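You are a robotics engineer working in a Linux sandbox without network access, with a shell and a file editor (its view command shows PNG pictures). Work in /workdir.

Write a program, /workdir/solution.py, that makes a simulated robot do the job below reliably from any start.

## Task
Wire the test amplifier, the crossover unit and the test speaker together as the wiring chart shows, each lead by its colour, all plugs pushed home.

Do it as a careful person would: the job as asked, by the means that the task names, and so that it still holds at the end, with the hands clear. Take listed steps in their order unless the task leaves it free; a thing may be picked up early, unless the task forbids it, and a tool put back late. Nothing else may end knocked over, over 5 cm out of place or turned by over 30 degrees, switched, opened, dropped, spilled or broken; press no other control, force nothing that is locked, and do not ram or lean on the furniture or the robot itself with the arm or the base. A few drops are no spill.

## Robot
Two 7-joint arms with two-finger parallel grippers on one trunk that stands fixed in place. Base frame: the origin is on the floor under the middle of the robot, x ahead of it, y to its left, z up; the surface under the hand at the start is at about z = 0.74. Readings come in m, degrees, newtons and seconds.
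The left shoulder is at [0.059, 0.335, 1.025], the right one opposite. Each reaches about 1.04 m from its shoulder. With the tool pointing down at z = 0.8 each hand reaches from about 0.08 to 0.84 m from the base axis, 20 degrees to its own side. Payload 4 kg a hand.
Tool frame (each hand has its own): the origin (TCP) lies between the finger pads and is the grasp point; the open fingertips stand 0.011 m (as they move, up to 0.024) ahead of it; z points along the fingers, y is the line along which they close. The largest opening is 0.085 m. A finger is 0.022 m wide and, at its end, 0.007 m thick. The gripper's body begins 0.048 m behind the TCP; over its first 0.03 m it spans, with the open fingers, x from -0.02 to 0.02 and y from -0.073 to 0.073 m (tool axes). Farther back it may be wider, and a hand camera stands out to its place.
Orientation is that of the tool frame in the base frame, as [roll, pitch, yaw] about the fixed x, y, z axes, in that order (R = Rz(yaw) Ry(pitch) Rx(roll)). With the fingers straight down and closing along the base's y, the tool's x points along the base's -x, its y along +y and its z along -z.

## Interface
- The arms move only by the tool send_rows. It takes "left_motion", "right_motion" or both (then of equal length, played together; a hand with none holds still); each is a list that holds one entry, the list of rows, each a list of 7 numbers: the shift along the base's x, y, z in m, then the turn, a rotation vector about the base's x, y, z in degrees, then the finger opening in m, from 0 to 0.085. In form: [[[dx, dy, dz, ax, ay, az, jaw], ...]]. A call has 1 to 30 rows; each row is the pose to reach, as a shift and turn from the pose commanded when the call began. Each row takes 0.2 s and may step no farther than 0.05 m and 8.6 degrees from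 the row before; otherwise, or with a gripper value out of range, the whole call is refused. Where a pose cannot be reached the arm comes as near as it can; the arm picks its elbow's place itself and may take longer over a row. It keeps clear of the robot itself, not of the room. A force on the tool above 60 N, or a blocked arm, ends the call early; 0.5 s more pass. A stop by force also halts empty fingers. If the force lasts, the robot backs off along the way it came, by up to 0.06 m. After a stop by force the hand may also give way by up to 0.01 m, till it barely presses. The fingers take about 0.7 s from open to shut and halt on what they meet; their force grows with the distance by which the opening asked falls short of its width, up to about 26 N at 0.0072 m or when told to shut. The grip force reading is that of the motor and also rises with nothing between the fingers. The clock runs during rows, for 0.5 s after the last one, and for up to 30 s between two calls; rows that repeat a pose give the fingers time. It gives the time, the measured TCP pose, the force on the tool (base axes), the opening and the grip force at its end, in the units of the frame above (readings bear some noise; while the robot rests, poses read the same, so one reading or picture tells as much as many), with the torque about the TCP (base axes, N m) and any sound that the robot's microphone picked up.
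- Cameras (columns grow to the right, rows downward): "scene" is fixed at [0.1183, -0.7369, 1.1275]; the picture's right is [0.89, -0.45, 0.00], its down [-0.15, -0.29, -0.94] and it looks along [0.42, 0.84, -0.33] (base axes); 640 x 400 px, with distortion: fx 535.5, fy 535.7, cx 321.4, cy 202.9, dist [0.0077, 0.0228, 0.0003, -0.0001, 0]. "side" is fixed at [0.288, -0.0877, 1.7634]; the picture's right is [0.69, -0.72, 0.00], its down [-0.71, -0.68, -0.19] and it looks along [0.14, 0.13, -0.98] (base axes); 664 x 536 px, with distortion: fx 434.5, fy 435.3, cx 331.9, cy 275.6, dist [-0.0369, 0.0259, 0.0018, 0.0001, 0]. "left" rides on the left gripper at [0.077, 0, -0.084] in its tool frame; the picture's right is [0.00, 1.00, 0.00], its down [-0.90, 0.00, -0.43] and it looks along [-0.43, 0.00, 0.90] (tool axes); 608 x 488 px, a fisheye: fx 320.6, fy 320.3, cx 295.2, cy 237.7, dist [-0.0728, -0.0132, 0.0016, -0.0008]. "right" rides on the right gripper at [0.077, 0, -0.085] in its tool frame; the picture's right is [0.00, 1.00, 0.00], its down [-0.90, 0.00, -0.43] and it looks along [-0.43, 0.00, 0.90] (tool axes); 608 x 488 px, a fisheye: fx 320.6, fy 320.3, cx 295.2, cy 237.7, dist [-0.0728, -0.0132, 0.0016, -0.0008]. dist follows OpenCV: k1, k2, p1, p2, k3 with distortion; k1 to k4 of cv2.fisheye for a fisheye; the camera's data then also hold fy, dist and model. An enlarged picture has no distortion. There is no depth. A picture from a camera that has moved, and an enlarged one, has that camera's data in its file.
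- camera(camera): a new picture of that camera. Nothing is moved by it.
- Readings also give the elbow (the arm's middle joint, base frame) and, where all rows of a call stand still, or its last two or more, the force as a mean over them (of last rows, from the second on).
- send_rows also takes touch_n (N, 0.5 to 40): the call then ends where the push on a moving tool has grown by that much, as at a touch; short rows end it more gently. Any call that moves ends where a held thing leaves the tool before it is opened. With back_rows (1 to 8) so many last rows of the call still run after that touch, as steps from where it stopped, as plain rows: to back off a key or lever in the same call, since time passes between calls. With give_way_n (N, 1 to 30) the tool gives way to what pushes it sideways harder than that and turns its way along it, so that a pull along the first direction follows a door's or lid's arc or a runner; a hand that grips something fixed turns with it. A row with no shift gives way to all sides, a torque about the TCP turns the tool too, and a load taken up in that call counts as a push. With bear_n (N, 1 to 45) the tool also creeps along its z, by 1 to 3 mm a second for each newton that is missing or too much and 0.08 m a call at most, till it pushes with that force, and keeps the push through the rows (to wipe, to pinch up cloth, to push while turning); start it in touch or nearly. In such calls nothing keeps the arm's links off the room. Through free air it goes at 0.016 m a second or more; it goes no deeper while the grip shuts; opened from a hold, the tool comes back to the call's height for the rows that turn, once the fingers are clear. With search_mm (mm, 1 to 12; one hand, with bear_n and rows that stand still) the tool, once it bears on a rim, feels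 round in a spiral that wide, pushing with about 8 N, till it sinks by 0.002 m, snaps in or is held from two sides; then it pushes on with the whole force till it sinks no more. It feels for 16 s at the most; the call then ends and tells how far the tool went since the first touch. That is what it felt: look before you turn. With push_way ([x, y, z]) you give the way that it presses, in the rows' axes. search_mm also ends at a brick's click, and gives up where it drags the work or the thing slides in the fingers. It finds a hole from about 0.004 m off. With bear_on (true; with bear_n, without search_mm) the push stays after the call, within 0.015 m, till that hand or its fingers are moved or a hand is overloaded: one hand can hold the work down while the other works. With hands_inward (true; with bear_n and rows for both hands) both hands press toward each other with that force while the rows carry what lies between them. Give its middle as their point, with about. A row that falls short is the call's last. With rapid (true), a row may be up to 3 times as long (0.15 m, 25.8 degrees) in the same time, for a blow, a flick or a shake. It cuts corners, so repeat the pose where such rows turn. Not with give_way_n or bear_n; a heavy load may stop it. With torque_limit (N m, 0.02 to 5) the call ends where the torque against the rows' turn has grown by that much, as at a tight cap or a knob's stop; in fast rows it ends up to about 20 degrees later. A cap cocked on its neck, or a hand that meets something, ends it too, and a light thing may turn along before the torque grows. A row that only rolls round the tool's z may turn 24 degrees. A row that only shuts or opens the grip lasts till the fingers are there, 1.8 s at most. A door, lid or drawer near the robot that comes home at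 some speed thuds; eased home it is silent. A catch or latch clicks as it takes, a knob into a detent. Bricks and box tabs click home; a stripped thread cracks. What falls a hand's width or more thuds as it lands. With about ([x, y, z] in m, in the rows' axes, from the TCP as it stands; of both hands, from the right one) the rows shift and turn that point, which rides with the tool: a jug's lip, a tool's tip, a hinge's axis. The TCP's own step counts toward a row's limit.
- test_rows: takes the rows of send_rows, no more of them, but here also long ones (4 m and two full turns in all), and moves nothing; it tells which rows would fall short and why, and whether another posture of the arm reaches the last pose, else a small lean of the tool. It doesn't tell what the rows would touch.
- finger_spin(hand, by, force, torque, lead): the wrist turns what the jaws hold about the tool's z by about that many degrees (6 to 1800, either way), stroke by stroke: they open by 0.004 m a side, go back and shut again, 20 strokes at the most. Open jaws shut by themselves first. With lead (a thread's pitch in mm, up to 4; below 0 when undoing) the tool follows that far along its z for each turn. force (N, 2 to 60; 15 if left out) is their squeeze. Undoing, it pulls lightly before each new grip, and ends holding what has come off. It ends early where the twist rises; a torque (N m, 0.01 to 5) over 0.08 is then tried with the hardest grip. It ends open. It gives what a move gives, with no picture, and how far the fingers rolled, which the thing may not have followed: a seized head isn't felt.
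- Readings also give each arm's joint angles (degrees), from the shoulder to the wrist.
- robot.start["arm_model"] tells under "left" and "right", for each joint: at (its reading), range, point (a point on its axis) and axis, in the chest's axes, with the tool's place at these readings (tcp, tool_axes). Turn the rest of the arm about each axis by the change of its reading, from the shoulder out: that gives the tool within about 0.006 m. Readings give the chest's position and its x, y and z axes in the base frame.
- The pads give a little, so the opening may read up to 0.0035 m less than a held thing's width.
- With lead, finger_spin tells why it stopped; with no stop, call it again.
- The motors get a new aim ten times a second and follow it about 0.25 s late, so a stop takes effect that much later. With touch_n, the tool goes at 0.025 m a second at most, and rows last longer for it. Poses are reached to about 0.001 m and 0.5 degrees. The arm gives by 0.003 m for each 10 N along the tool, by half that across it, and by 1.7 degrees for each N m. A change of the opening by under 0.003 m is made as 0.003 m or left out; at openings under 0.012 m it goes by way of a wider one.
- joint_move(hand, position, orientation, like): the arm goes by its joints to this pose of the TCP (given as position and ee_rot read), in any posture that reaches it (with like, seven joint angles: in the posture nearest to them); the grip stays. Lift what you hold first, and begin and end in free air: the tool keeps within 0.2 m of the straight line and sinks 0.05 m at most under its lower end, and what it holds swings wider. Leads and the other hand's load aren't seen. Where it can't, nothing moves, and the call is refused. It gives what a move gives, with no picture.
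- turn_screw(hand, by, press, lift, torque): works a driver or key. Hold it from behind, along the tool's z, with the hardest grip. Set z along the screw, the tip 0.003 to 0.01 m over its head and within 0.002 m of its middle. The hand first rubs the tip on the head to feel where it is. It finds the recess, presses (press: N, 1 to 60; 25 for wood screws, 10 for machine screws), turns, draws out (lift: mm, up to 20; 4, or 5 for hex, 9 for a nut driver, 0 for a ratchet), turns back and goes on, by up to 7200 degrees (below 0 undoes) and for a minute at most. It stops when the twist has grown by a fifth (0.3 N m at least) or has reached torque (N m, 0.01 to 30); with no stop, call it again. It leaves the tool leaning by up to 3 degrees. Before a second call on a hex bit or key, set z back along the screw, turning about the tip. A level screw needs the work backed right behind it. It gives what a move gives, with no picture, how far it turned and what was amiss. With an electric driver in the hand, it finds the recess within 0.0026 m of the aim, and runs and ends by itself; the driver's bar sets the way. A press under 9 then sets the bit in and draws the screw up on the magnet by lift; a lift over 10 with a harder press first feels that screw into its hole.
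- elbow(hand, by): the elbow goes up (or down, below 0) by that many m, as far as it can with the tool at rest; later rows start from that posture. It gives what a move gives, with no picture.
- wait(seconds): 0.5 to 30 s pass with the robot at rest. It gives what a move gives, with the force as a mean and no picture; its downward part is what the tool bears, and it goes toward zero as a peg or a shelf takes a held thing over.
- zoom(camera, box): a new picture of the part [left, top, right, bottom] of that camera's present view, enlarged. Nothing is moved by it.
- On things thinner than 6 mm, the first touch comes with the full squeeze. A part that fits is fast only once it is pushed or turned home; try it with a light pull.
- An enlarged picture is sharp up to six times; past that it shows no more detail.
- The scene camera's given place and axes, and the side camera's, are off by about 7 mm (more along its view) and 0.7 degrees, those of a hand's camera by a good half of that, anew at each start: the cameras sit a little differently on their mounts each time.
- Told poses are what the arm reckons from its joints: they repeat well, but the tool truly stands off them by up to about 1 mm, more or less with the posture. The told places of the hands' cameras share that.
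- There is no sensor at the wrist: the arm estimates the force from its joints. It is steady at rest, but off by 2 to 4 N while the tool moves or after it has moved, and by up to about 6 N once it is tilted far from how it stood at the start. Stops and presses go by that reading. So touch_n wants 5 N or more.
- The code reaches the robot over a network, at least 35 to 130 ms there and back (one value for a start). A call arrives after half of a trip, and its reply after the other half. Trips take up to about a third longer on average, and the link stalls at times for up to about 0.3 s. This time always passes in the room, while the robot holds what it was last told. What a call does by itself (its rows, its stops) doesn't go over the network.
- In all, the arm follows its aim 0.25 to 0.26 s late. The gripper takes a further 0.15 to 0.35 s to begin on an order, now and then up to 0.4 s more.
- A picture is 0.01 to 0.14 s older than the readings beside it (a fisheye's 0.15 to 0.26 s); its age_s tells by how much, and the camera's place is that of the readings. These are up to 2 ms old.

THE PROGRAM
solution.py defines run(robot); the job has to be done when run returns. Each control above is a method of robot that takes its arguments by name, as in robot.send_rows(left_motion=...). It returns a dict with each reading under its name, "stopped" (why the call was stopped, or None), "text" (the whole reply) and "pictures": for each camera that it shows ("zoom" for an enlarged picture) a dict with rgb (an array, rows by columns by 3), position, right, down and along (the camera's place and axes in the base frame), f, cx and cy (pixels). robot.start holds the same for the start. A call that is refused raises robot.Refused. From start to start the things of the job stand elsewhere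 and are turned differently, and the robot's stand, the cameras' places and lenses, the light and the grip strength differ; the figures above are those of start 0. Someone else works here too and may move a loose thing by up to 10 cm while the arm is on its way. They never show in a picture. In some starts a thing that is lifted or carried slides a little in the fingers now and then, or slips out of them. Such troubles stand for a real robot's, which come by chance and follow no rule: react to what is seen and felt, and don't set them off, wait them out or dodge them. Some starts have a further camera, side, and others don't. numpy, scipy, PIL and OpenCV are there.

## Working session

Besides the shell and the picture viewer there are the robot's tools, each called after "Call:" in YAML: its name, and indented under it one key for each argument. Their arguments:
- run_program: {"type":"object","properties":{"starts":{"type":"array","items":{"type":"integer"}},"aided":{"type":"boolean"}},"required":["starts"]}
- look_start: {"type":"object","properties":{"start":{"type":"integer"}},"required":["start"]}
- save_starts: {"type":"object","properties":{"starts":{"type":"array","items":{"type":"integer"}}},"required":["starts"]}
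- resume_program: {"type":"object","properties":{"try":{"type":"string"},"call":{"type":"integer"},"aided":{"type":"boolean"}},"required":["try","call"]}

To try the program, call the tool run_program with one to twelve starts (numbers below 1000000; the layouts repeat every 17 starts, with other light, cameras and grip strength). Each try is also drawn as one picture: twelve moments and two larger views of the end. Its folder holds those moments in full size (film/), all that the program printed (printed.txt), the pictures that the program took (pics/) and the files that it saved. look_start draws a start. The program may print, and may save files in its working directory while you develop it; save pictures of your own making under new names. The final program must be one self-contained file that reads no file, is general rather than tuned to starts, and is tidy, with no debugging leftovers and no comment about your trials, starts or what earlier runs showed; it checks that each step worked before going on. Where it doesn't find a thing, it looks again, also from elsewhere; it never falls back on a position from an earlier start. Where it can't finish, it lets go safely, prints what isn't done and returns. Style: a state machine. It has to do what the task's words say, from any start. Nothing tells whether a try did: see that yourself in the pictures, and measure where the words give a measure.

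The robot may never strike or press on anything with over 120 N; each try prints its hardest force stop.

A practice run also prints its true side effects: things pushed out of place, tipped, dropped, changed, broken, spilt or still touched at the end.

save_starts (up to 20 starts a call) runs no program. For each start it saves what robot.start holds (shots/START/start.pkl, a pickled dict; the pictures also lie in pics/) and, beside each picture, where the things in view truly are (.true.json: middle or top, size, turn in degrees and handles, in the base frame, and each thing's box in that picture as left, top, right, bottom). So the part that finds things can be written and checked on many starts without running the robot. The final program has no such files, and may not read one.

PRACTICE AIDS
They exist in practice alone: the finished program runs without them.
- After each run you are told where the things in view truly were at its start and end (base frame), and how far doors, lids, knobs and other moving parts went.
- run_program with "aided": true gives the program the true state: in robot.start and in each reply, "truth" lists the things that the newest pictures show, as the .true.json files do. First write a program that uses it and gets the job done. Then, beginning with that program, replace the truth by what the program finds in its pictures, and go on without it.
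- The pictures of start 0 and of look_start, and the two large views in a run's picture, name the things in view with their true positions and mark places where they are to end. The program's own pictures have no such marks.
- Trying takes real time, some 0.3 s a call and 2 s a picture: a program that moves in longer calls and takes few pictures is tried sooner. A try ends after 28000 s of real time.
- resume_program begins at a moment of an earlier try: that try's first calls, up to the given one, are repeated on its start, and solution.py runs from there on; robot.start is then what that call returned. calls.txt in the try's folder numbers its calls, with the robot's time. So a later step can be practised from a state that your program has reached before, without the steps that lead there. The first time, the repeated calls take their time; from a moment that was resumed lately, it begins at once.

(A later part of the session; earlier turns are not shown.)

```bash
cd /workdir && cat src/p3_plug.py src/p4_hand.py
```

```text
# ---------------------------------------------------------------------------------------------------
# Plugs and cords
# ---------------------------------------------------------------------------------------------------

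# Each colour's difference from grey, as (log red - log green, goldness).
TINTS = {"red": (1.1, 0.68), "green": (-0.68, 0.15), "blue": (-0.48, -0.75), "yellow": (0.08, 0.8)}


@dataclass(eq=False)
class Plug:
    colour: str
    centre: np.ndarray
    axes: np.ndarray        # columns: towards the pin, to its left, up
    roll: float = 0.0       # of its eight flats
    pin_shows: bool = True
    quality: float = 0.0    # the share of its outline that pictures bear out

    @property
    def along(self):
        return self.axes[:, 0]

    @property
    def yaw(self):
        return yaw_of(self.along)

    @property
    def tip(self):
        return self.centre + PLUG_TIP * self.along

    @property
    def tail(self):
        return self.centre + PLUG_TAIL * self.along

    def points(self, local):
        return self.centre + np.asarray(local) @ self.axes.T

    def surface(self, local):
        return self.points(local @ turn([self.roll, 0, 0]).T)

    def nudged(self, step):
        """Shifted along its own axes by step[:3], turned left by step[3], nose up by step[4], rolled by step[5]."""
        return replace(self, centre=self.points(step[:3]), axes=self.axes @ turn([0, -step[4], step[3]]),
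                       roll=self.roll + step[5])

    def carried(self, position, axes):
        return replace(self, centre=position + axes @ self.centre, axes=axes @ self.axes)

    def relative_to(self, position, axes):
        return self.carried(-axes.T @ position, axes.T)

    def blocks(self):
        return [self.surface(part) for part in PLUG_PARTS.values()]


def level_plug(colour, centre, yaw):
    return Plug(colour, np.asarray(centre, float), turn([0, 0, yaw]))


def turned_part(stations, corners):
    angles = (np.arange(corners) + 0.5) * 2 * np.pi / corners
    return np.array([[s, r * np.cos(a), r * np.sin(a)] for s, r in stations for a in angles])


PLUG_PARTS = {
    "grip": turned_part([(PLUG_REAR, 0.006), (PLUG_REAR + 0.0022, PLUG_RADIUS), (PLUG_FRONT, PLUG_RADIUS)], 8),
    "sleeve": turned_part([(PLUG_TAIL, 0.003), (PLUG_REAR, 0.0045)], 16),
    "pin": turned_part([(PLUG_FRONT, PIN_RADIUS), (PLUG_TIP - 0.002, PIN_RADIUS), (PLUG_TIP, 0.0008)], 16),
    "cord": turned_part([(PLUG_TAIL - 0.012, CORD_RADIUS), (PLUG_TAIL, CORD_RADIUS)], 16),
}


def outline(view, plug):
    """Points round the plug's silhouette, in its own frame, with their outward directions in the picture.

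    Their kinds are 0 on the moulding, 1 on the pin and 2 where the moulding borders on the pin.
    """
    hulls = {}
    for name, part in PLUG_PARTS.items():
        pixels = view.project(plug.surface(part)).astype(np.float32)
        order = cv2.convexHull(pixels, returnPoints=False)[:, 0]
        hulls[name] = part[order], pixels[order]
    points, normals, kinds = [], [], []
    for name in ("grip", "sleeve", "pin") if plug.pin_shows else ("grip", "sleeve"):
        corners, pixels = hulls[name]
        for a, b, pa, pb in zip(corners, np.roll(corners, -1, 0), pixels, np.roll(pixels, -1, 0)):
            normal = unit(np.array([pb[1] - pa[1], pa[0] - pb[0]]) + 1e-9)
            normal *= np.sign(normal @ (pa - pixels.mean(0)))
            count = int(np.ceil(np.linalg.norm(b - a) / (0.003 if abs(b[0] - a[0]) > 0.02 else 0.001)))
            for t in (np.arange(count) + 0.5) / count:
                pixel = tuple(float(v) for v in pa + t * (pb - pa))
                over = [n for n in hulls if n != name and cv2.pointPolygonTest(hulls[n][1], pixel, False) >= 0]
                if not over or (name == "grip" and over == ["pin"]):
                    points.append(a + t * (b - a))
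                    normals.append(normal)
                    kinds.append(2 if over else int(name == "pin"))
    return np.array(points), np.array(normals), np.array(kinds)


class Sight:
    """A picture as three channels, one for each kind of outline point, that are higher inside a plug than outside."""

    def __init__(self, view, colour):
        self.view = view
        logs = cv2.GaussianBlur(log_colours(view.rgb), (0, 0), 0.8)
        gold = goldness(logs)
        if colour == "black":
            body = -0.8 * logs.mean(-1)
        else:
            red, yellow = np.array(TINTS[colour]) / np.dot(TINTS[colour], TINTS[colour])
            body = float(red) * (logs[..., 0] - logs[..., 1]) + float(yellow) * gold
        self.channels = np.dstack([body, 1.6 * gold, logs.mean(-1) if colour == "yellow" else -1.6 * gold])


class Edges:
    """The picture's edges within `reach` of a plug's outline."""

    def __init__(self, sight, plug, reach):
        self.view = view = sight.view
        self.local, self.normals, self.kinds = outline(view, plug)
        self.per_metre = per_metre = view.focal[0] / np.linalg.norm(plug.centre - view.origin)
        cell = max(0.5, 0.0001 * per_metre)
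        width = int(round(max(1.5, 0.0005 * per_metre) / cell))
        count = int(np.ceil(reach * per_metre / cell))
        offsets = np.arange(-count - width, count + width + 1) * cell
        points, rows = plug.surface(self.local), np.arange(len(self.kinds))
        pixels = view.project(points)
        profile = sample(sight.channels, pixels[:, None] + offsets[:, None] * self.normals[:, None])[rows, :, self.kinds]
        steps = ndimage.correlate1d(profile, np.r_[np.ones(width), 0, -np.ones(width)] / width, axis=1)
        offsets, steps = offsets[width:-width], steps[:, width:-width]
        best = np.argmax((steps * np.exp(-0.5 * (offsets / (reach * per_metre)) ** 2))[:, 1:-1], axis=1) + 1
        shift = offsets[best] + cell * peak_offset(*(steps[rows, best + k] for k in (-1, 0, 1)))
        self.pixels = pixels + shift[:, None] * self.normals
        self.strength = np.clip(steps[rows, best] / 0.3, 0, 1) * view.shows(points)
        self.noise = max(0.7, 0.00012 * per_metre, 0.15 * reach * per_metre)

    def misses(self, plug):
        return np.sum((self.view.project(plug.surface(self.local)) - self.pixels) * self.normals, axis=1)

    def residuals(self, plug):
        return 0.5 * self.strength * softened(self.misses(plug) / self.noise)

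    def agreement(self, plug):
        agree = np.minimum(2 * self.strength, 1) * (np.abs(self.misses(plug)) < max(1.3, 0.0004 * self.per_metre))
        if not plug.pin_shows or not (self.kinds > 0).any():
            return float(agree.mean())
        return float(0.6 * agree[self.kinds == 0].mean() + 0.4 * agree[self.kinds > 0].mean())


def fit_plug(sight, guess, spread, start=np.zeros(6)):
    """Lay the plug's outline on the picture's edges; `spread` is how far it may be from `guess` (see nudged)."""
    spread = np.asarray(spread, float)
    x = np.asarray(start) / spread
    for reach in (0.003, 0.002, 0.001, 0.001):
        edges = Edges(sight, guess.nudged(x * spread), reach)
        x = least_squares(lambda x: np.append(edges.residuals(guess.nudged(x * spread)), x), x, method="lm", xtol=1e-3).x
    plug = guess.nudged(x * spread)
    return replace(plug, quality=edges.agreement(plug))


def best_fit(sight, guess, spread, starts):
    return max((fit_plug(sight, guess, spread, start) for start in starts), key=lambda plug: plug.quality)


class BenchMap:
    """A picture laid flat at the height of the loose plugs, or of the seated ones, sorted into the leads' colours."""
    cell = 0.001

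    def __init__(self, view, middle, half, hiding, seated=False):
        self.view, self.seated = view, seated
        self.corner = np.array([middle[0] - half[0], middle[1] - half[1]])
        x, y = np.meshgrid(*(c + np.arange(0, 2 * h, self.cell) for c, h in zip(self.corner, half)))
        self.grid = np.dstack([x, y, np.full_like(x, SOCKET_Z if seated else BENCH_Z + PLUG_RADIUS)])
        self.seen = view.shows(self.grid) & (view.sample(covered_pixels(view, hiding), self.grid) == 0)
        self.seen[[0, -1]] = self.seen[:, [0, -1]] = False
        blur = max(0.6, 0.4 * self.cell * view.focal[0] / (view.origin[2] - BENCH_Z))
        logs = view.sample(cv2.GaussianBlur(log_colours(view.rgb), (0, 0), blur), self.grid)
        tint = np.dstack([logs[..., 0] - logs[..., 1], goldness(logs)])
        grey = self.seen & (np.linalg.norm(tint, axis=-1) < 0.25)
        if grey.any():
            tint -= np.median(tint[grey], axis=0)
        self.colours = {}
        for colour, (red, yellow) in TINTS.items():
            like = tint[..., 0] * red + tint[..., 1] * yellow - 1.4 * np.abs(tint[..., 0] * yellow - tint[..., 1] * red)
            self.colours[colour] = np.clip((like / (red ** 2 + yellow ** 2) - 0.15) / 0.25, 0, 1) * self.seen
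        light = logs.mean(-1)
        around = cv2.morphologyEx(light, cv2.MORPH_CLOSE, disc(41))
        plain = np.clip((0.4 - np.linalg.norm(tint, axis=-1)) / 0.15, 0, 1)
        self.colours["black"] = np.clip((around - light - 0.3) / 0.3, 0, 1) * plain * self.seen
        self.gold = np.clip((tint[..., 1] - np.abs(tint[..., 0] - 0.1) - 0.05) / 0.2, 0, 1) * self.seen

    def at(self, layer, points):
        return sample(np.asarray(layer, np.float32), (points[..., :2] - self.corner) / self.cell)

    def plug_guesses(self, colour):
        """Places and headings where a thick stretch of this colour ends in a pin, the best first."""
        layer = self.colours[colour]
        layer = np.maximum(layer, 0.85 * cv2.morphologyEx(layer, cv2.MORPH_CLOSE, disc(9)))     # fills in the gloss
        thick = cv2.filter2D(layer, -1, ring_kernel(0, 0.0055, self.cell, 6)) > 0.6
        thick[::2, 1::2] = thick[1::2, ::2] = False
        centres = self.grid[thick][:12000]
        if not len(centres):
            return []
        yaws = np.arange(-30, 31, 6.0) if self.seated else np.arange(-180, 180, 6.0)
        ahead = np.array([heading(yaw) for yaw in yaws])
        left = np.cross(UP, ahead)

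        def mean(layer, along, across):
            return np.mean([self.at(layer, centres[:, None] + 0.001 * (s * ahead + t * left))
                            for s in along for t in across], axis=0)

        sides = [mean(layer, (-10, 0, 10), (side,)) for side in (-11, 11)]
        score = (mean(layer, (-12, -6, 0, 6, 13), (-4.2, 0, 4.2)) - 0.5 * np.minimum(*sides) - 0.1 * np.maximum(*sides)
                 - 0.4 * mean(layer, (20, 24), (-5, 5)) - 0.2 * mean(layer, (-23,), (-7, 7))
                 + 0.3 * mean(layer, (-18, -23, -29), (0,)) + 0.3 * mean(self.gold, (21, 25, 29), (0,))
                 - 0.2 * mean(layer, (38, 43), (0,)))
        guesses = []
        for k in np.argsort(-score.max(1)):
            if score[k].max() < 0.85 or len(guesses) == 6:
                break
            if all(np.linalg.norm(centres[k] - g.centre) > 0.011 for g in guesses):
                guesses.append(level_plug(colour, centres[k], yaws[score[k].argmax()]))
        return guesses

    def plugs(self, colour):
        sight = Sight(self.view, colour)
        return distinct([fit_plug(sight, replace(guess, pin_shows=not self.seated), [0.004, 0.004, 0.001, 8, 2, 1])
                         for guess in self.plug_guesses(colour)])

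    def follow_cord(self, plug, steps=36, stride=0.005):
        """The smoothest line of the plug's colour that leads away from its tail."""
        layer = self.colours[plug.colour].astype(np.float32)
        reward = 1.6 * cv2.GaussianBlur(layer, (0, 0), 1.2) - cv2.GaussianBlur(layer, (0, 0), 4.5) - 0.25
        covered = ~self.seen | (np.max([v for c, v in self.colours.items() if c != plug.colour], axis=0) > 0.5)
        reward[covered & (reward < 0)] = 0
        bends = np.array([-20.0, -11.0, -4.0, 0.0, 4.0, 11.0, 20.0])
        paths, yaws, scores = plug.tail[None, None, :2], np.array([plug.yaw + 180]), np.zeros(1)
        for _ in range(steps):
            yaws = yaws[:, None] + bends
            ends = paths[:, -1:] + stride * np.dstack([np.cos(np.radians(yaws)), np.sin(np.radians(yaws))])
            scores = (scores[:, None] + self.at(reward, ends) - (bends / 25) ** 2).ravel()
            yaws, ends, order = yaws.ravel(), ends.reshape(-1, 2), np.argsort(-scores)
            cells = np.round(np.column_stack([ends / self.cell, yaws / 6]))[order]
            keep = order[np.sort(np.unique(cells, axis=0, return_index=True)[1])[:200]]
            paths = np.concatenate([paths[keep // len(bends)], ends[keep, None]], axis=1)
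            yaws, scores = yaws[keep], scores[keep]
        return np.column_stack([paths[0], np.full(steps + 1, BENCH_Z + PLUG_RADIUS)])

    def lying_on(self, cord, colour):
        """The colours that hide a stretch of this cord."""
        line = (cord[:-1, None] + np.arange(0, 1, 0.2)[:, None] * np.diff(cord, axis=0)[:, None]).reshape(1, -1, 3)
        hidden = self.at(self.colours[colour], line) < 0.3
        return {other for other, layer in self.colours.items() if np.sum(hidden & (self.at(layer, line) > 0.8)) > 1}


def covered_pixels(view, blocks, margin=2):
    """The pixels that these convex blocks cover."""
    mask = np.zeros(view.rgb.shape[:2], np.uint8)
    for corners in blocks:
        points = skin(corners)
        points = points[(points - view.origin) @ view.axes[:, 2] > 0.004]
        if len(points) > 2:
            cv2.fillConvexPoly(mask, cv2.convexHull(np.clip(view.project(points), -9999, 9999).astype(np.int32)), 255)
    return cv2.dilate(mask, np.ones((2 * margin + 1,) * 2, np.uint8))


def distinct(plugs, least=0.45):
    """The well-seen plugs, the best first, without those that overlap a better one."""
    kept = []
    for plug in sorted(plugs, key=lambda p: -p.quality):
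        if plug.quality > least and not any(overlap(plug, other) for other in kept):
            kept.append(plug)
    return kept


def overlap(a, b):
    along, across, _ = np.abs(a.axes.T @ (b.centre - a.centre))
    return a.colour == b.colour and along < 0.028 and across < 0.011


# ---------------------------------------------------------------------------------------------------
# The hands
# ---------------------------------------------------------------------------------------------------

TILT = 15.0             # keeps the knuckles off the panels
LOOK_DOWN = -15.0       # the tilt at which the camera sees straight down past the fingers
FINGER_TIP = 0.0243     # ahead of the tool point, with the fingers nearly shut
OPEN_FINGER_TIP = 0.011
FINGER_WIDTH, FINGER_THICKNESS = 0.022, 0.0075
OPEN = 0.085
WRIST = 0.3095          # behind the tool point
# Joint angles with the elbow up: the wrist free to turn outward; and the wrist turned over, free to turn inward.
POSTURES = ([-10.0, 22.0, -35.0, 82.0, 14.0, 81.0, 155.0], [-25.0, 30.0, -55.0, 82.0, -150.0, -81.0, -25.0])


@dataclass(frozen=True, eq=False)
class Pose:
    position: np.ndarray
    tilt: float
    yaw: float
    opening: float = OPEN

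    @property
    def axes(self):
        return tool_axes(self.tilt, self.yaw)

    def shifted(self, by):
        return replace(self, position=self.position + by)

    def towards(self, other, share):
        return Pose(self.position + share * (other.position - self.position), self.tilt + share * (other.tilt - self.tilt),
                    self.yaw + share * (other.yaw - self.yaw), other.opening)

    def blocks(self):
        """The gripper and its camera as convex blocks."""
        tip = FINGER_TIP + (OPEN_FINGER_TIP - FINGER_TIP) * (self.opening / OPEN) ** 3
        gap = max(self.opening / 2, PLUG_RADIUS)
        blocks = [block((-0.02, 0.02), (-0.04, 0.04), (-0.048, -0.08)),
                  block((-0.04, 0.04), (-0.045, 0.045), (-0.075, -0.14))]
        for flip in np.array([[1, -1, 1], [1, 1, 1]]):
            blocks += [flip * block((-0.011, 0.011), (gap, gap + FINGER_THICKNESS), (tip - 0.038, tip)),
                       flip * np.vstack([block((-0.008, 0.008), (gap, gap + 0.013), (tip - 0.008,)),
                                         block((-0.0135, 0.0135), (gap, gap + 0.016), (tip - 0.038,))]),
                       flip * np.vstack([block((-0.0135, 0.0135), (gap, gap + 0.016), (tip - 0.036,)),
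                                         block((-0.0195, 0.0195), (gap, gap + 0.036), (tip - 0.05,)),
                                         block((-0.0195, 0.0195), (0.0, 0.064 + 0.2 * gap), (-0.062, -0.085))])]
        blocks.append(block((0.058, 0.104), (-0.02, 0.02), (-0.074, -0.12)))
        return [self.position + corners @ self.axes.T for corners in blocks]


class Hand:
    """One arm: its last readings, the pose that it was told to take (aim) and its camera."""

    def __init__(self, robot, side):
        self.robot, self.side, self.outward = robot, side, 1 if side == "left" else -1
        self.aim = Pose(np.zeros(3), 0.0, 0.0)
        self.read(robot.start)
        self.take_measured_aim()
        self.lens = robot.start["pictures"][side]
        self.mount = np.zeros(6)
        told = View(self.lens)
        self.camera_place, self.camera_axes = self.axes.T @ (told.origin - self.position), self.axes.T @ told.axes
        self.shoulder = np.add(robot.start["chest position"], robot.start["arm_model"][side]["point"][1])

    def read(self, reply):
        self.position = np.array(reply[self.side + "_position"], float)
        self.axes = Rotation.from_euler("xyz", reply[self.side + "_ee_rot"], degrees=True).as_matrix()
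        self.force = np.array(reply[self.side + "_contact_force"], float)
        self.width = reply[self.side + "_gripper_width"]
        self.turned_over = reply[self.side + "_joint angles"][5] < 0
        self.sounds = " ".join(re.findall(r"heard:(.*)", reply.get("text", "")))

    def take_measured_aim(self):
        yaw = self.aim.yaw + wrap(yaw_of(self.axes[:, 1]) - 90 - self.aim.yaw)
        tilt = np.degrees(np.arctan2(self.axes[:, 2] @ heading(yaw), -self.axes[2, 2]))
        self.aim, self.aim_axes = Pose(self.position, tilt, yaw, self.aim.opening), self.axes

    def off_aim(self):
        angle = np.degrees(Rotation.from_matrix(self.axes @ self.aim_axes.T).magnitude())
        give = np.linalg.norm(self.force) * np.array([0.0006, 0.2])
        return np.linalg.norm(self.position - self.aim.position) > 0.003 + give[0] or angle > 2 + give[1]

    def rest_pose(self, outward=0.3):
        return Pose(np.array([0.44, self.outward * outward, 1.02]), 0.0, 0.0)

    def take_posture(self, turned_over):
        """Go to the rest pose by the joints."""
        pose = self.rest_pose()
        orientation = Rotation.from_matrix(pose.axes).as_euler("xyz", degrees=True)
        try:
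            self.read(self.robot.joint_move(hand=self.side, position=pose.position.tolist(),
                                            orientation=orientation.tolist(), like=POSTURES[turned_over]))
        except self.robot.Refused as refusal:
            print(f"The {self.side} arm keeps its posture: {refusal}")
        self.aim = replace(self.aim, yaw=0.0)
        self.take_measured_aim()

    def strain(self, pose):
        """How far a pose lies outside the arm's easy range; zero inside it."""
        arm = pose.position - WRIST * pose.axes[:, 2] - self.shoulder
        length, least_yaw = np.linalg.norm(arm), 0.6 * self.outward * yaw_of(arm) - 30
        twist = 0.0 if self.turned_over else np.clip((least_yaw - self.outward * pose.yaw) / 100, 0.0, 0.25)
        return 10 * max(0.0, length - 0.705, 0.27 - length) + twist

    def facing(self, yaw):
        """The same heading, as the wrist gets there most easily."""
        middle = self.outward * (-30 if self.turned_over else 40)
        return middle + wrap(yaw - middle)

    def shortfall(self, *path):
        """Why the arm cannot follow this path; empty if it can."""
        rows = self.rows(self.poses_along(path, step=0.3, turn_step=45))
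        text = self.robot.test_rows(**{self.side + "_motion": [rows]})["text"]
        if "fall short" in text: dbg("  unreachable", self.side, path[0].position.round(3), round(path[0].yaw), text)  # dev
        return text if "fall short" in text else ""

    def poses_along(self, path, step, turn_step=5.5):
        poses, last = [], self.aim
        for pose in path:
            count = int(np.ceil(max(np.linalg.norm(pose.position - last.position) / step,
                                    np.hypot(pose.tilt - last.tilt, pose.yaw - last.yaw) / turn_step, 1)))
            poses += [last.towards(pose, (k + 1) / count) for k in range(count)]
            last = pose
        return poses

    def rows(self, poses):
        """The poses as rows; a lean that the hand has taken on is undone over the first of them."""
        lean = Rotation.from_matrix(self.aim.axes.T @ self.aim_axes).as_rotvec(degrees=True)
        rows = []
        for k, pose in enumerate(poses):
            axes = pose.axes @ turn(lean * max(0.0, 1 - 2.5 * (k + 1) / (np.linalg.norm(lean) + 1e-9)))
            rotation = Rotation.from_matrix(axes @ self.aim_axes.T).as_rotvec(degrees=True)
            rows.append([float(v) for v in (*(pose.position - self.aim.position), *rotation, pose.opening)])
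        return rows

    def go(self, *path, **options):
        return drive({self: path}, **options)

    def look(self):
        return View(self.robot.camera(camera=self.side)["pictures"][self.side], self.mount)

    def zoom(self, points):
        """An enlarged picture that holds these points."""
        right, down, along = (self.axes @ self.camera_axes).T
        now = {"position": self.position + self.axes @ self.camera_place, "right": right, "down": down, "along": along}
        pixels = View({**self.lens, **now}, self.mount).project(points)
        size = np.array(self.lens["rgb"].shape[1::-1])
        side = int(np.clip(np.ptp(pixels, axis=0).max(), size[0] / 6, size.min() - 2))
        corner = np.clip((pixels.min(0) + pixels.max(0) - side) / 2, 0, size - 1 - side).astype(int)
        reply = self.robot.zoom(camera=self.side, box=[int(v) for v in (*corner, *(corner + side))])
        return View(reply["pictures"]["zoom"], self.mount)

    def pose_with_camera_at(self, place, tilt, yaw=0.0):
        return Pose(place - tool_axes(tilt, yaw) @ self.camera_place, tilt, yaw)

    def pose_looking_from(self, place, tilt=LOOK_DOWN):
        """The pose with the camera there, as near to that tilt as the arm allows."""
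        return min((self.pose_with_camera_at(place, tilt + more) for more in (0, 5, 10, 15)), key=self.strain)


def drive(paths, step=0.04, hold=0, pressing=False, **options):
    """Move the hands along their paths of poses together; True if they got to the end.

    Unless a hand is `pressing` on something, it has to arrive where it was sent.
    """
    poses = {hand: hand.poses_along(path, step) for hand, path in paths.items()}
    length = max(map(len, poses.values())) + hold
    poses = {hand: own + own[-1:] * (length - len(own)) for hand, own in poses.items()}
    robot = next(iter(paths)).robot
    for first in range(0, length, 30):
        rows = {hand: hand.rows(own[first:first + 30]) for hand, own in poses.items()}
        reply = robot.send_rows(**{hand.side + "_motion": [own] for hand, own in rows.items()}, **options)
        for hand, own in poses.items():
            hand.aim, hand.aim_axes = own[first:first + 30][-1], turn(rows[hand][-1][3:6]) @ hand.aim_axes
            hand.read(reply)
            dbg("   go", hand.side, hand.aim.position.round(4), round(hand.aim.tilt, 1), round(hand.aim.yaw, 1), hand.aim.opening, "err", ((hand.position - hand.aim.position) * 1e3).round(1), "F", hand.force, "w", hand.width, "t", reply["t"], reply["stopped"] or "", hand.sounds)  # dev
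        astray = [hand for hand in paths if reply["stopped"]
                  or (first + 30 >= length and not pressing and hand.off_aim())]
        for hand in astray:
            hand.take_measured_aim()
        if astray:
            return False
    return True


def drive_both(poses):
    """Take the hands to these poses; where they get in each other's way, one after the other."""
    if not drive({hand: [pose] for hand, pose in poses.items()}, hold=2):
        for hand in sorted(poses, key=lambda h: h.outward * (h.position[1] - poses[h].position[1])):
            hand.go(poses[hand], hold=2)
```

```bash
cd /workdir && cat src/p5_plan.py
```

```text
# ---------------------------------------------------------------------------------------------------
# Planning
# ---------------------------------------------------------------------------------------------------

COLOUR_OF = {socket: colour for colour, sockets in CHART.items() for socket in sockets}
GRIP_DEPTH = 0.0205     # of the plug's axis ahead of the tool point

LOW, HIGH = 0.0004, 0.0048      # of the fingertips over the bench; a high grip passes over cords that lie there

# Where along a plug to grip it, and how wide to open the fingers for that; each with its cost.
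GRIP_OFFSETS = {-0.002: 0.0, -0.006: 0.4, 0.001: 0.6, -0.009: 1.0}
OPENINGS = {0.030: 0.0, 0.024: 0.3, 0.020: 1.0}
CORD_PINCH = 0.0022     # the opening that holds a cord lightly; a hard squeeze makes it cling to the pads


class Rig:
    """The three units and the plugs that are seated in them."""

    def __init__(self):
        self.units, self.seated = {}, set()

    def unit(self, socket):
        return self.units[socket[0]]

    def place(self, socket):
        return self.unit(socket).socket(socket[1])

    def plug_at_home(self, socket):
        box = self.unit(socket)
        plug = level_plug(COLOUR_OF[socket], self.place(socket) + (PIN_DEPTH - PLUG_TIP) * box.inward, box.yaw)
        return replace(plug, pin_shows=False)

    def open_sockets(self, colour):
        """From left to right."""
        return sorted((s for s in CHART[colour] if s not in self.seated), key=lambda s: -self.place(s)[1])

    def seated_plugs(self, colour=None):
        return [self.plug_at_home(socket) for socket in self.seated if colour in (None, COLOUR_OF[socket])]

    def middle(self):
        return np.mean([box.middle for box in self.units.values()], axis=0)

    def front(self):
        return min(box.corners()[:, 0].min() for box in self.units.values())

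    def blocks(self):
        return [box.corners() for box in self.units.values()] + [b for plug in self.seated_plugs() for b in plug.blocks()]

    def clearance(self, points):
        gaps = [box.distance(points).min() for box in self.units.values()]
        axes = [plug.centre + s * plug.along for plug in self.seated_plugs() for s in np.linspace(-0.03, 0.012, 8)]
        if axes:
            gaps.append(cKDTree(axes).query(points, distance_upper_bound=0.05)[0].min() - PLUG_RADIUS)
        return min(gaps)

    def hand_clearance(self, pose):
        """The least room round the hand as it comes down to this pose."""
        points = np.vstack([skin(corners) for corners in pose.blocks()])
        return min(self.clearance(points + height * UP) for height in (0.0, 0.015, 0.03))

    def room_to_grip(self, pose):
        """Whether the fingers can come down there and shut without meeting a unit or a seated plug."""
        return all(self.hand_clearance(replace(pose, opening=opening)) > 0.002 for opening in (pose.opening, 0.0))


def cord_between(a, b):
    """Roughly where a lead runs with its plugs placed like this."""
    t = np.linspace(0, 1, 60)[:, None]
    for handle in np.arange(0.02, 0.3, 0.01):
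        curve = ((1 - t) ** 3 * a.tail + 3 * t * (1 - t) ** 2 * (a.tail - handle * a.along)
                 + 3 * t ** 2 * (1 - t) * (b.tail - handle * b.along) + t ** 3 * b.tail)
        if np.linalg.norm(np.diff(curve, axis=0), axis=1).sum() > CORD_LENGTH:
            break
    return np.vstack([a.centre, curve, b.centre])


@dataclass(eq=False)
class LoosePlug:
    """A plug on the bench, its half of the cord, and the colours that lie on that."""
    plug: Plug
    cord: np.ndarray
    under: set


def hooking(rig, wired, plugs):
    """How far these plugs would have to be carried out of a wired cord's loop, with their own cord hooked under it."""
    ends = wired[[-1, 0], :2]
    loop = np.vstack([wired[:, :2], ends + [0.1, 0.0]]).astype(np.float32)
    total = 0.0
    for plug, socket in zip(sorted(plugs, key=lambda p: -p.centre[1]), rig.open_sockets(plugs[0].colour)):
        if not ends[:, 1].min() < rig.place(socket)[1] < ends[:, 1].max():
            inside = cv2.pointPolygonTest(loop, plug.centre[:2].tolist(), True)
            total += np.clip(0.5 + inside / 0.04, 0, 1) * np.linalg.norm(rig.place(socket) - plug.centre)
    return total


def order_costs(rig, leads):
    """For each pair of loose leads, how much it hinders the second if the first is wired before it.

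    A wired lead may come to lie over the other's plugs or round them; and on its way it drags along a lead that
    lies on it.
    """
    costs = {}
    for first, second in itertools.permutations(leads, 2):
        wired = cord_between(*(rig.plug_at_home(socket) for socket in CHART[first]))
        gaps = np.array([np.linalg.norm((wired - loose.plug.centre)[:, :2], axis=1) for loose in leads[second]])
        covers = np.exp(-(gaps / 0.03) ** 2)
        costs[first, second] = (0.08 * (covers.max(1).sum() + covers[:, [1, -2]].sum())
                                + hooking(rig, wired, [loose.plug for loose in leads[second]]))
        cords = [np.vstack([loose.cord for loose in leads[colour]]) for colour in (first, second)]
        if cKDTree(cords[0]).query(cords[1])[0].min() < 0.006:
            on_top = (any(first in loose.under for loose in leads[second])
                      and not any(second in loose.under for loose in leads[first]))
            way = abs(wired[:, 1].mean() - cords[0][:, 1].mean())
            costs[first, second] += (1 if on_top else 4) * (way + 0.03)
            dbg("  touching", first, second, on_top, round(way, 3))  # dev
    return costs


def rank_moves(rig, found):
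    """(cost, plug, socket, the lead's other plug if that is loose) for every loose plug.

    A lead that is begun is finished first; the others come in the order that hinders least. Of a lead's two
    plugs, the one whose way leads away from the other goes first: the cords are stiff, and in a narrow loop one
    plug would shove the other against the panels.
    """
    leads = {colour: loose for colour, loose in found.items() if len(loose) == 2}
    costs = order_costs(rig, leads)
    orders = {order: sum(costs[pair] for pair in itertools.combinations(order, 2))
              for order in itertools.permutations(leads)}
    dbg("  order", min(orders, key=orders.get), round(min(orders.values()), 3))  # dev
    moves = []
    for colour, loose in found.items():
        sockets, plugs = rig.open_sockets(colour), sorted((one.plug for one in loose), key=lambda p: -p.centre[1])
        if colour in leads:
            waiting = min(cost for order, cost in orders.items() if order[0] == colour) - min(orders.values())
            away = [side * (rig.place(socket)[1] - plug.centre[1] - 0.2 * twin.along[1])
                    for side, socket, plug, twin in zip((1, -1), sockets, plugs, plugs[::-1])]
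            moves += [(waiting + min(3 * (max(away) - a), 0.6), plug, socket, twin)
                      for a, plug, socket, twin in zip(away, plugs, sockets, plugs[::-1])]
        elif plugs:
            socket = min(sockets, key=lambda s: abs(rig.place(s)[1] - plugs[0].centre[1]))
            moves.append((-0.2 if len(sockets) == 1 else 0.7, plugs[0], socket, None))
    return moves


@dataclass(frozen=True)
class Hold:
    """A way of gripping a plug to push it home."""
    offset: float           # along the plug
    opening: float
    aside: float = 0.0
    floor: float = LOW

    def pose(self, plug, hand):
        tilt = (TILT if self.floor == LOW else TILT - 5) + pitch_of(plug.along)
        lowest = FINGER_TIP * np.cos(np.radians(tilt)) + FINGER_WIDTH / 2 * abs(np.sin(np.radians(tilt)))
        position = plug.points([self.offset, self.aside, 0]) - GRIP_DEPTH * tool_axes(tilt, plug.yaw)[:, 2]
        position[2] = max(position[2], BENCH_Z + lowest + self.floor)
        return Pose(position, tilt, hand.facing(plug.yaw), self.opening)


@dataclass(frozen=True, eq=False)
class Tow:
    """Where to take hold of a lead, how far to shut the fingers, and the path that draws its plug into the open."""
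    start: Pose
    shut_to: float
    path: list


class Surroundings:
    """What lies on the bench round a plug and its cord."""

    def __init__(self, bench, plug, rig, other_plugs):
        self.bench, self.plug, self.rig = bench, plug, rig
        self.cord = bench.follow_cord(plug)
        cells = bench.grid[..., :2]
        along, across = np.moveaxis((cells - plug.centre[:2]) @ turn([0, 0, plug.yaw])[:2, :2], -1, 0)
        own = self.outline(plug, 0.002) | (cKDTree(self.cord[:, :2]).query(cells, distance_upper_bound=0.01)[0] < 0.0052)
        layers = {colour: layer > (0.9 if colour == "black" else 0.5) for colour, layer in bench.colours.items()}
        taken = (bench.gold > 0.6) & ~own
        for colour, layer in layers.items():
            taken |= layer & ~(own & (colour in (plug.colour, "black", "yellow")))
        solid = cv2.morphologyEx(taken.astype(np.uint8), cv2.MORPH_OPEN, (ring_kernel(0, 0.005, bench.cell, 5) > 0).astype(np.uint8)) > 0
        for other in other_plugs:
            solid |= self.outline(other, 0.0)
        self.things, self.solids = cells[taken | solid], cells[solid]
        foreign = np.any([layer for colour, layer in layers.items() if colour != plug.colour], axis=0)
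        over = self.outline(plug, -0.002) & (along < PLUG_FRONT - 0.002) & foreign & (bench.colours[plug.colour] < 0.4)
        flanks = [along[layers[plug.colour] & ~own & ~solid & (np.abs(along) < 0.025) & (np.abs(side * across - 0.0105) < 0.0015)]
                  for side in (1, -1)]
        self.crossings = along[over] if over.sum() > 8 else np.zeros(0)
        if min(map(len, flanks)) > 5:
            self.crossings = np.append(self.crossings, np.linspace(flanks[0].mean(), flanks[1].mean(), 30))
        if len(self.crossings): dbg("  crossings", len(self.crossings), self.crossings.min().round(3), self.crossings.max().round(3))  # dev

    def outline(self, plug, margin):
        """The map's cells that a plug takes up."""
        along, across = np.moveaxis((self.bench.grid - plug.centre)[..., :2] @ turn([0, 0, plug.yaw])[:2, :2], -1, 0)
        stations = [PLUG_TAIL, PLUG_REAR - 0.003, PLUG_REAR, PLUG_FRONT + margin, PLUG_FRONT + margin + 0.001, PLUG_TIP + margin]
        radii = np.array([0.0035, 0.005, PLUG_RADIUS, PLUG_RADIUS, 0.0025, 0.0025]) + margin
        return np.abs(across) < np.interp(along, stations, radii, left=0, right=0)

    @staticmethod
    def area(cells, centre, yaw, rear, front, half_width):
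        """Square millimetres of these cells in a rectangle."""
        along, across = ((cells - centre[:2]) @ turn([0, 0, yaw])[:2, :2]).T
        return int(np.sum((along > rear) & (along < front) & (np.abs(across) < half_width)))

    def crowding(self, offset, centre, yaw, opening, floor):
        """Infinite where the fingers would come down on a plug; 10 or more where on a cord, or round one as well."""
        in_the_way = self.things if floor == LOW else self.solids
        under_fingers = centre, yaw, -0.009, 0.010, opening / 2 + 0.005
        if self.area(self.solids, *under_fingers) > 6:
            return np.inf
        cost = (self.area(in_the_way, centre, yaw, -0.014, 0.015, opening / 2 + 0.0105) / 20
                + self.area(in_the_way, centre, yaw, -0.025, 0.015, opening / 2 + 0.017) / 200)
        if self.area(in_the_way, *under_fingers) > 6 or np.sum(np.abs(self.crossings - offset) < 0.012) > 3:
            cost += 10
        if floor == HIGH:
            between = self.area(self.things, centre, yaw, -0.014, 0.012, opening / 2 + 0.001)
            cost += (1.5 + between / (4 if len(self.crossings) else 30)
                     + self.area(self.things, centre, yaw, -0.014, 0.012, opening / 2 + 0.008) / 100)
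        return cost

    def pin_covered(self):
        return self.area(self.things, self.plug.centre, self.plug.yaw, PLUG_FRONT - 0.003, PLUG_TIP + 0.003, 0.009) > 15

    def best_hold(self, hand):
        plug = self.plug
        holds = [(cost + extra + 200 * abs(aside) + self.crowding(offset, plug.points([offset, aside, 0]), plug.yaw, opening, floor),
                  Hold(offset, opening, aside, floor))
                 for offset, cost in GRIP_OFFSETS.items() for opening, extra in OPENINGS.items() for floor in (LOW, HIGH)
                 for aside in (0.0, opening / 2 - 0.009, 0.009 - opening / 2)]
        for cost, hold in sorted(holds, key=lambda h: h[0]):
            if cost < 7 and self.rig.room_to_grip(hold.pose(plug, hand)):
                dbg("  hold", hold, round(cost, 2))  # dev
                return hold
        return None

    def tows(self, hand, tried):
        """Ways to draw the plug out, by itself or by its cord; the best first, and unlike the tows already `tried`."""
        plug, bench, cord = self.plug, self.bench, self.cord
        on_cord = bench.at(bench.colours[plug.colour], cord[None])[0] > 0.4
        places = [(plug.centre + s * plug.along, plug.along, s) for s in (-0.002, -0.01, 0.007, -0.018, 0.016, -0.025)]
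        places += [(bench.view.on_plane(bench.view.project(cord[k]), (BENCH_Z + CORD_RADIUS) * UP, UP),
                    unit(cord[k - 2] - cord[k + 2]), PLUG_TAIL - 0.005 * k)
                   for k in range(3, 22) if on_cord[k - 2:k + 3].sum() > 3]
        grips = []
        for place, ahead, s in places:
            on_plug = s > PLUG_TAIL - 0.005
            again = sum(np.linalg.norm((place - tow.start.position)[:2]) < 0.012 for tow in tried)
            for opening, floor, askew, flip in itertools.product(OPENINGS, (LOW, HIGH) if on_plug else (LOW,),
                                                                 (0,) if s > -0.02 else (0, -25, 25), (0, 180)):
                start = Pose(np.append(place[:2], BENCH_Z + FINGER_TIP + floor), 0.0,
                             hand.facing(yaw_of(ahead) + askew + flip), opening)
                cost = (OPENINGS[opening] + 40 * abs(s) + (not on_plug) + abs(askew) / 20 + abs(start.yaw) / 200 + 4 * again
                        + self.crowding(s, place, yaw_of(ahead) + askew, opening, floor))
                if cost < np.inf and hand.strain(start) < 0.2:
                    grips.append((cost, start, heading(yaw_of(ahead)), s, 0.0 if on_plug else CORD_PINCH))
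        for cost, start, ahead, s, shut_to in sorted(grips, key=lambda g: g[0]):
            path = self.rig.room_to_grip(start) and self.tow_path(hand, replace(start, opening=shut_to), ahead, s, tried)
            if path:
                dbg("  tow", round(cost, 2), round(s, 3), start.position.round(3), round(start.yaw), start.opening, "to", path[-1].position.round(3), round(path[-1].yaw))  # dev
                yield Tow(start, shut_to, path)

    def tow_path(self, hand, start, ahead, offset, tried):
        """Slide the lead, then swing it about a point farther back on its cord; so it springs back least."""
        plug, rig, pivot, paths = self.plug, self.rig, start.position - 0.1 * ahead, []
        slides = [length * ahead for length in (0.0, -0.035, -0.06, -0.09, 0.035, 0.06)]
        slides += [length * heading(180) for length in (0.05, 0.08, 0.11)]
        for slide, swing in itertools.product(slides, range(-60, 61, 12)):
            def moved(point, share=1.0):
                return pivot + turn([0, 0, share * swing]) @ (point + share * slide - pivot)

            slid, end = start.position + slide, moved(start.position)
            path = [replace(start, position=slid), replace(start, position=end, yaw=start.yaw + swing)]
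            distance = np.linalg.norm(end - start.position)
            taut = any(np.linalg.norm(end - twin.tail) > CORD_LENGTH + offset - 0.04 for twin in rig.seated_plugs(plug.colour))
            if distance > 0.028 and not taut and hand.strain(path[-1]) < 0.2:
                cost = (600 * distance + self.area(self.solids, slid, yaw_of(end - slid), 0.0, np.linalg.norm(end - slid), 0.025)
                        + 150 * sum(np.linalg.norm(end - tow.path[-1].position) < 0.03 for tow in tried)
                        + np.mean([self.cramp(moved(plug.centre, share), plug.yaw + share * swing) for share in (0.7, 1.0)]))
                paths.append((cost, path))
        return next((path for _, path in sorted(paths, key=lambda p: p[0])[:15]
                     if min(map(rig.hand_clearance, path)) > 0.002), None)

    def cramp(self, centre, yaw):
        """How hard the plug would be to pick up if it lay there."""
        before = self.rig.front() - centre[0]
        return (self.area(self.things, centre, yaw, -0.025, 0.035, 0.02) + self.area(self.solids, centre, yaw, -0.035, 0.045, 0.032)
                + 2 * max(0.0, abs(wrap(yaw)) - 50) + 8000 * max(0.0, 0.085 - before) + 3000 * max(0.0, before - 0.22))
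```

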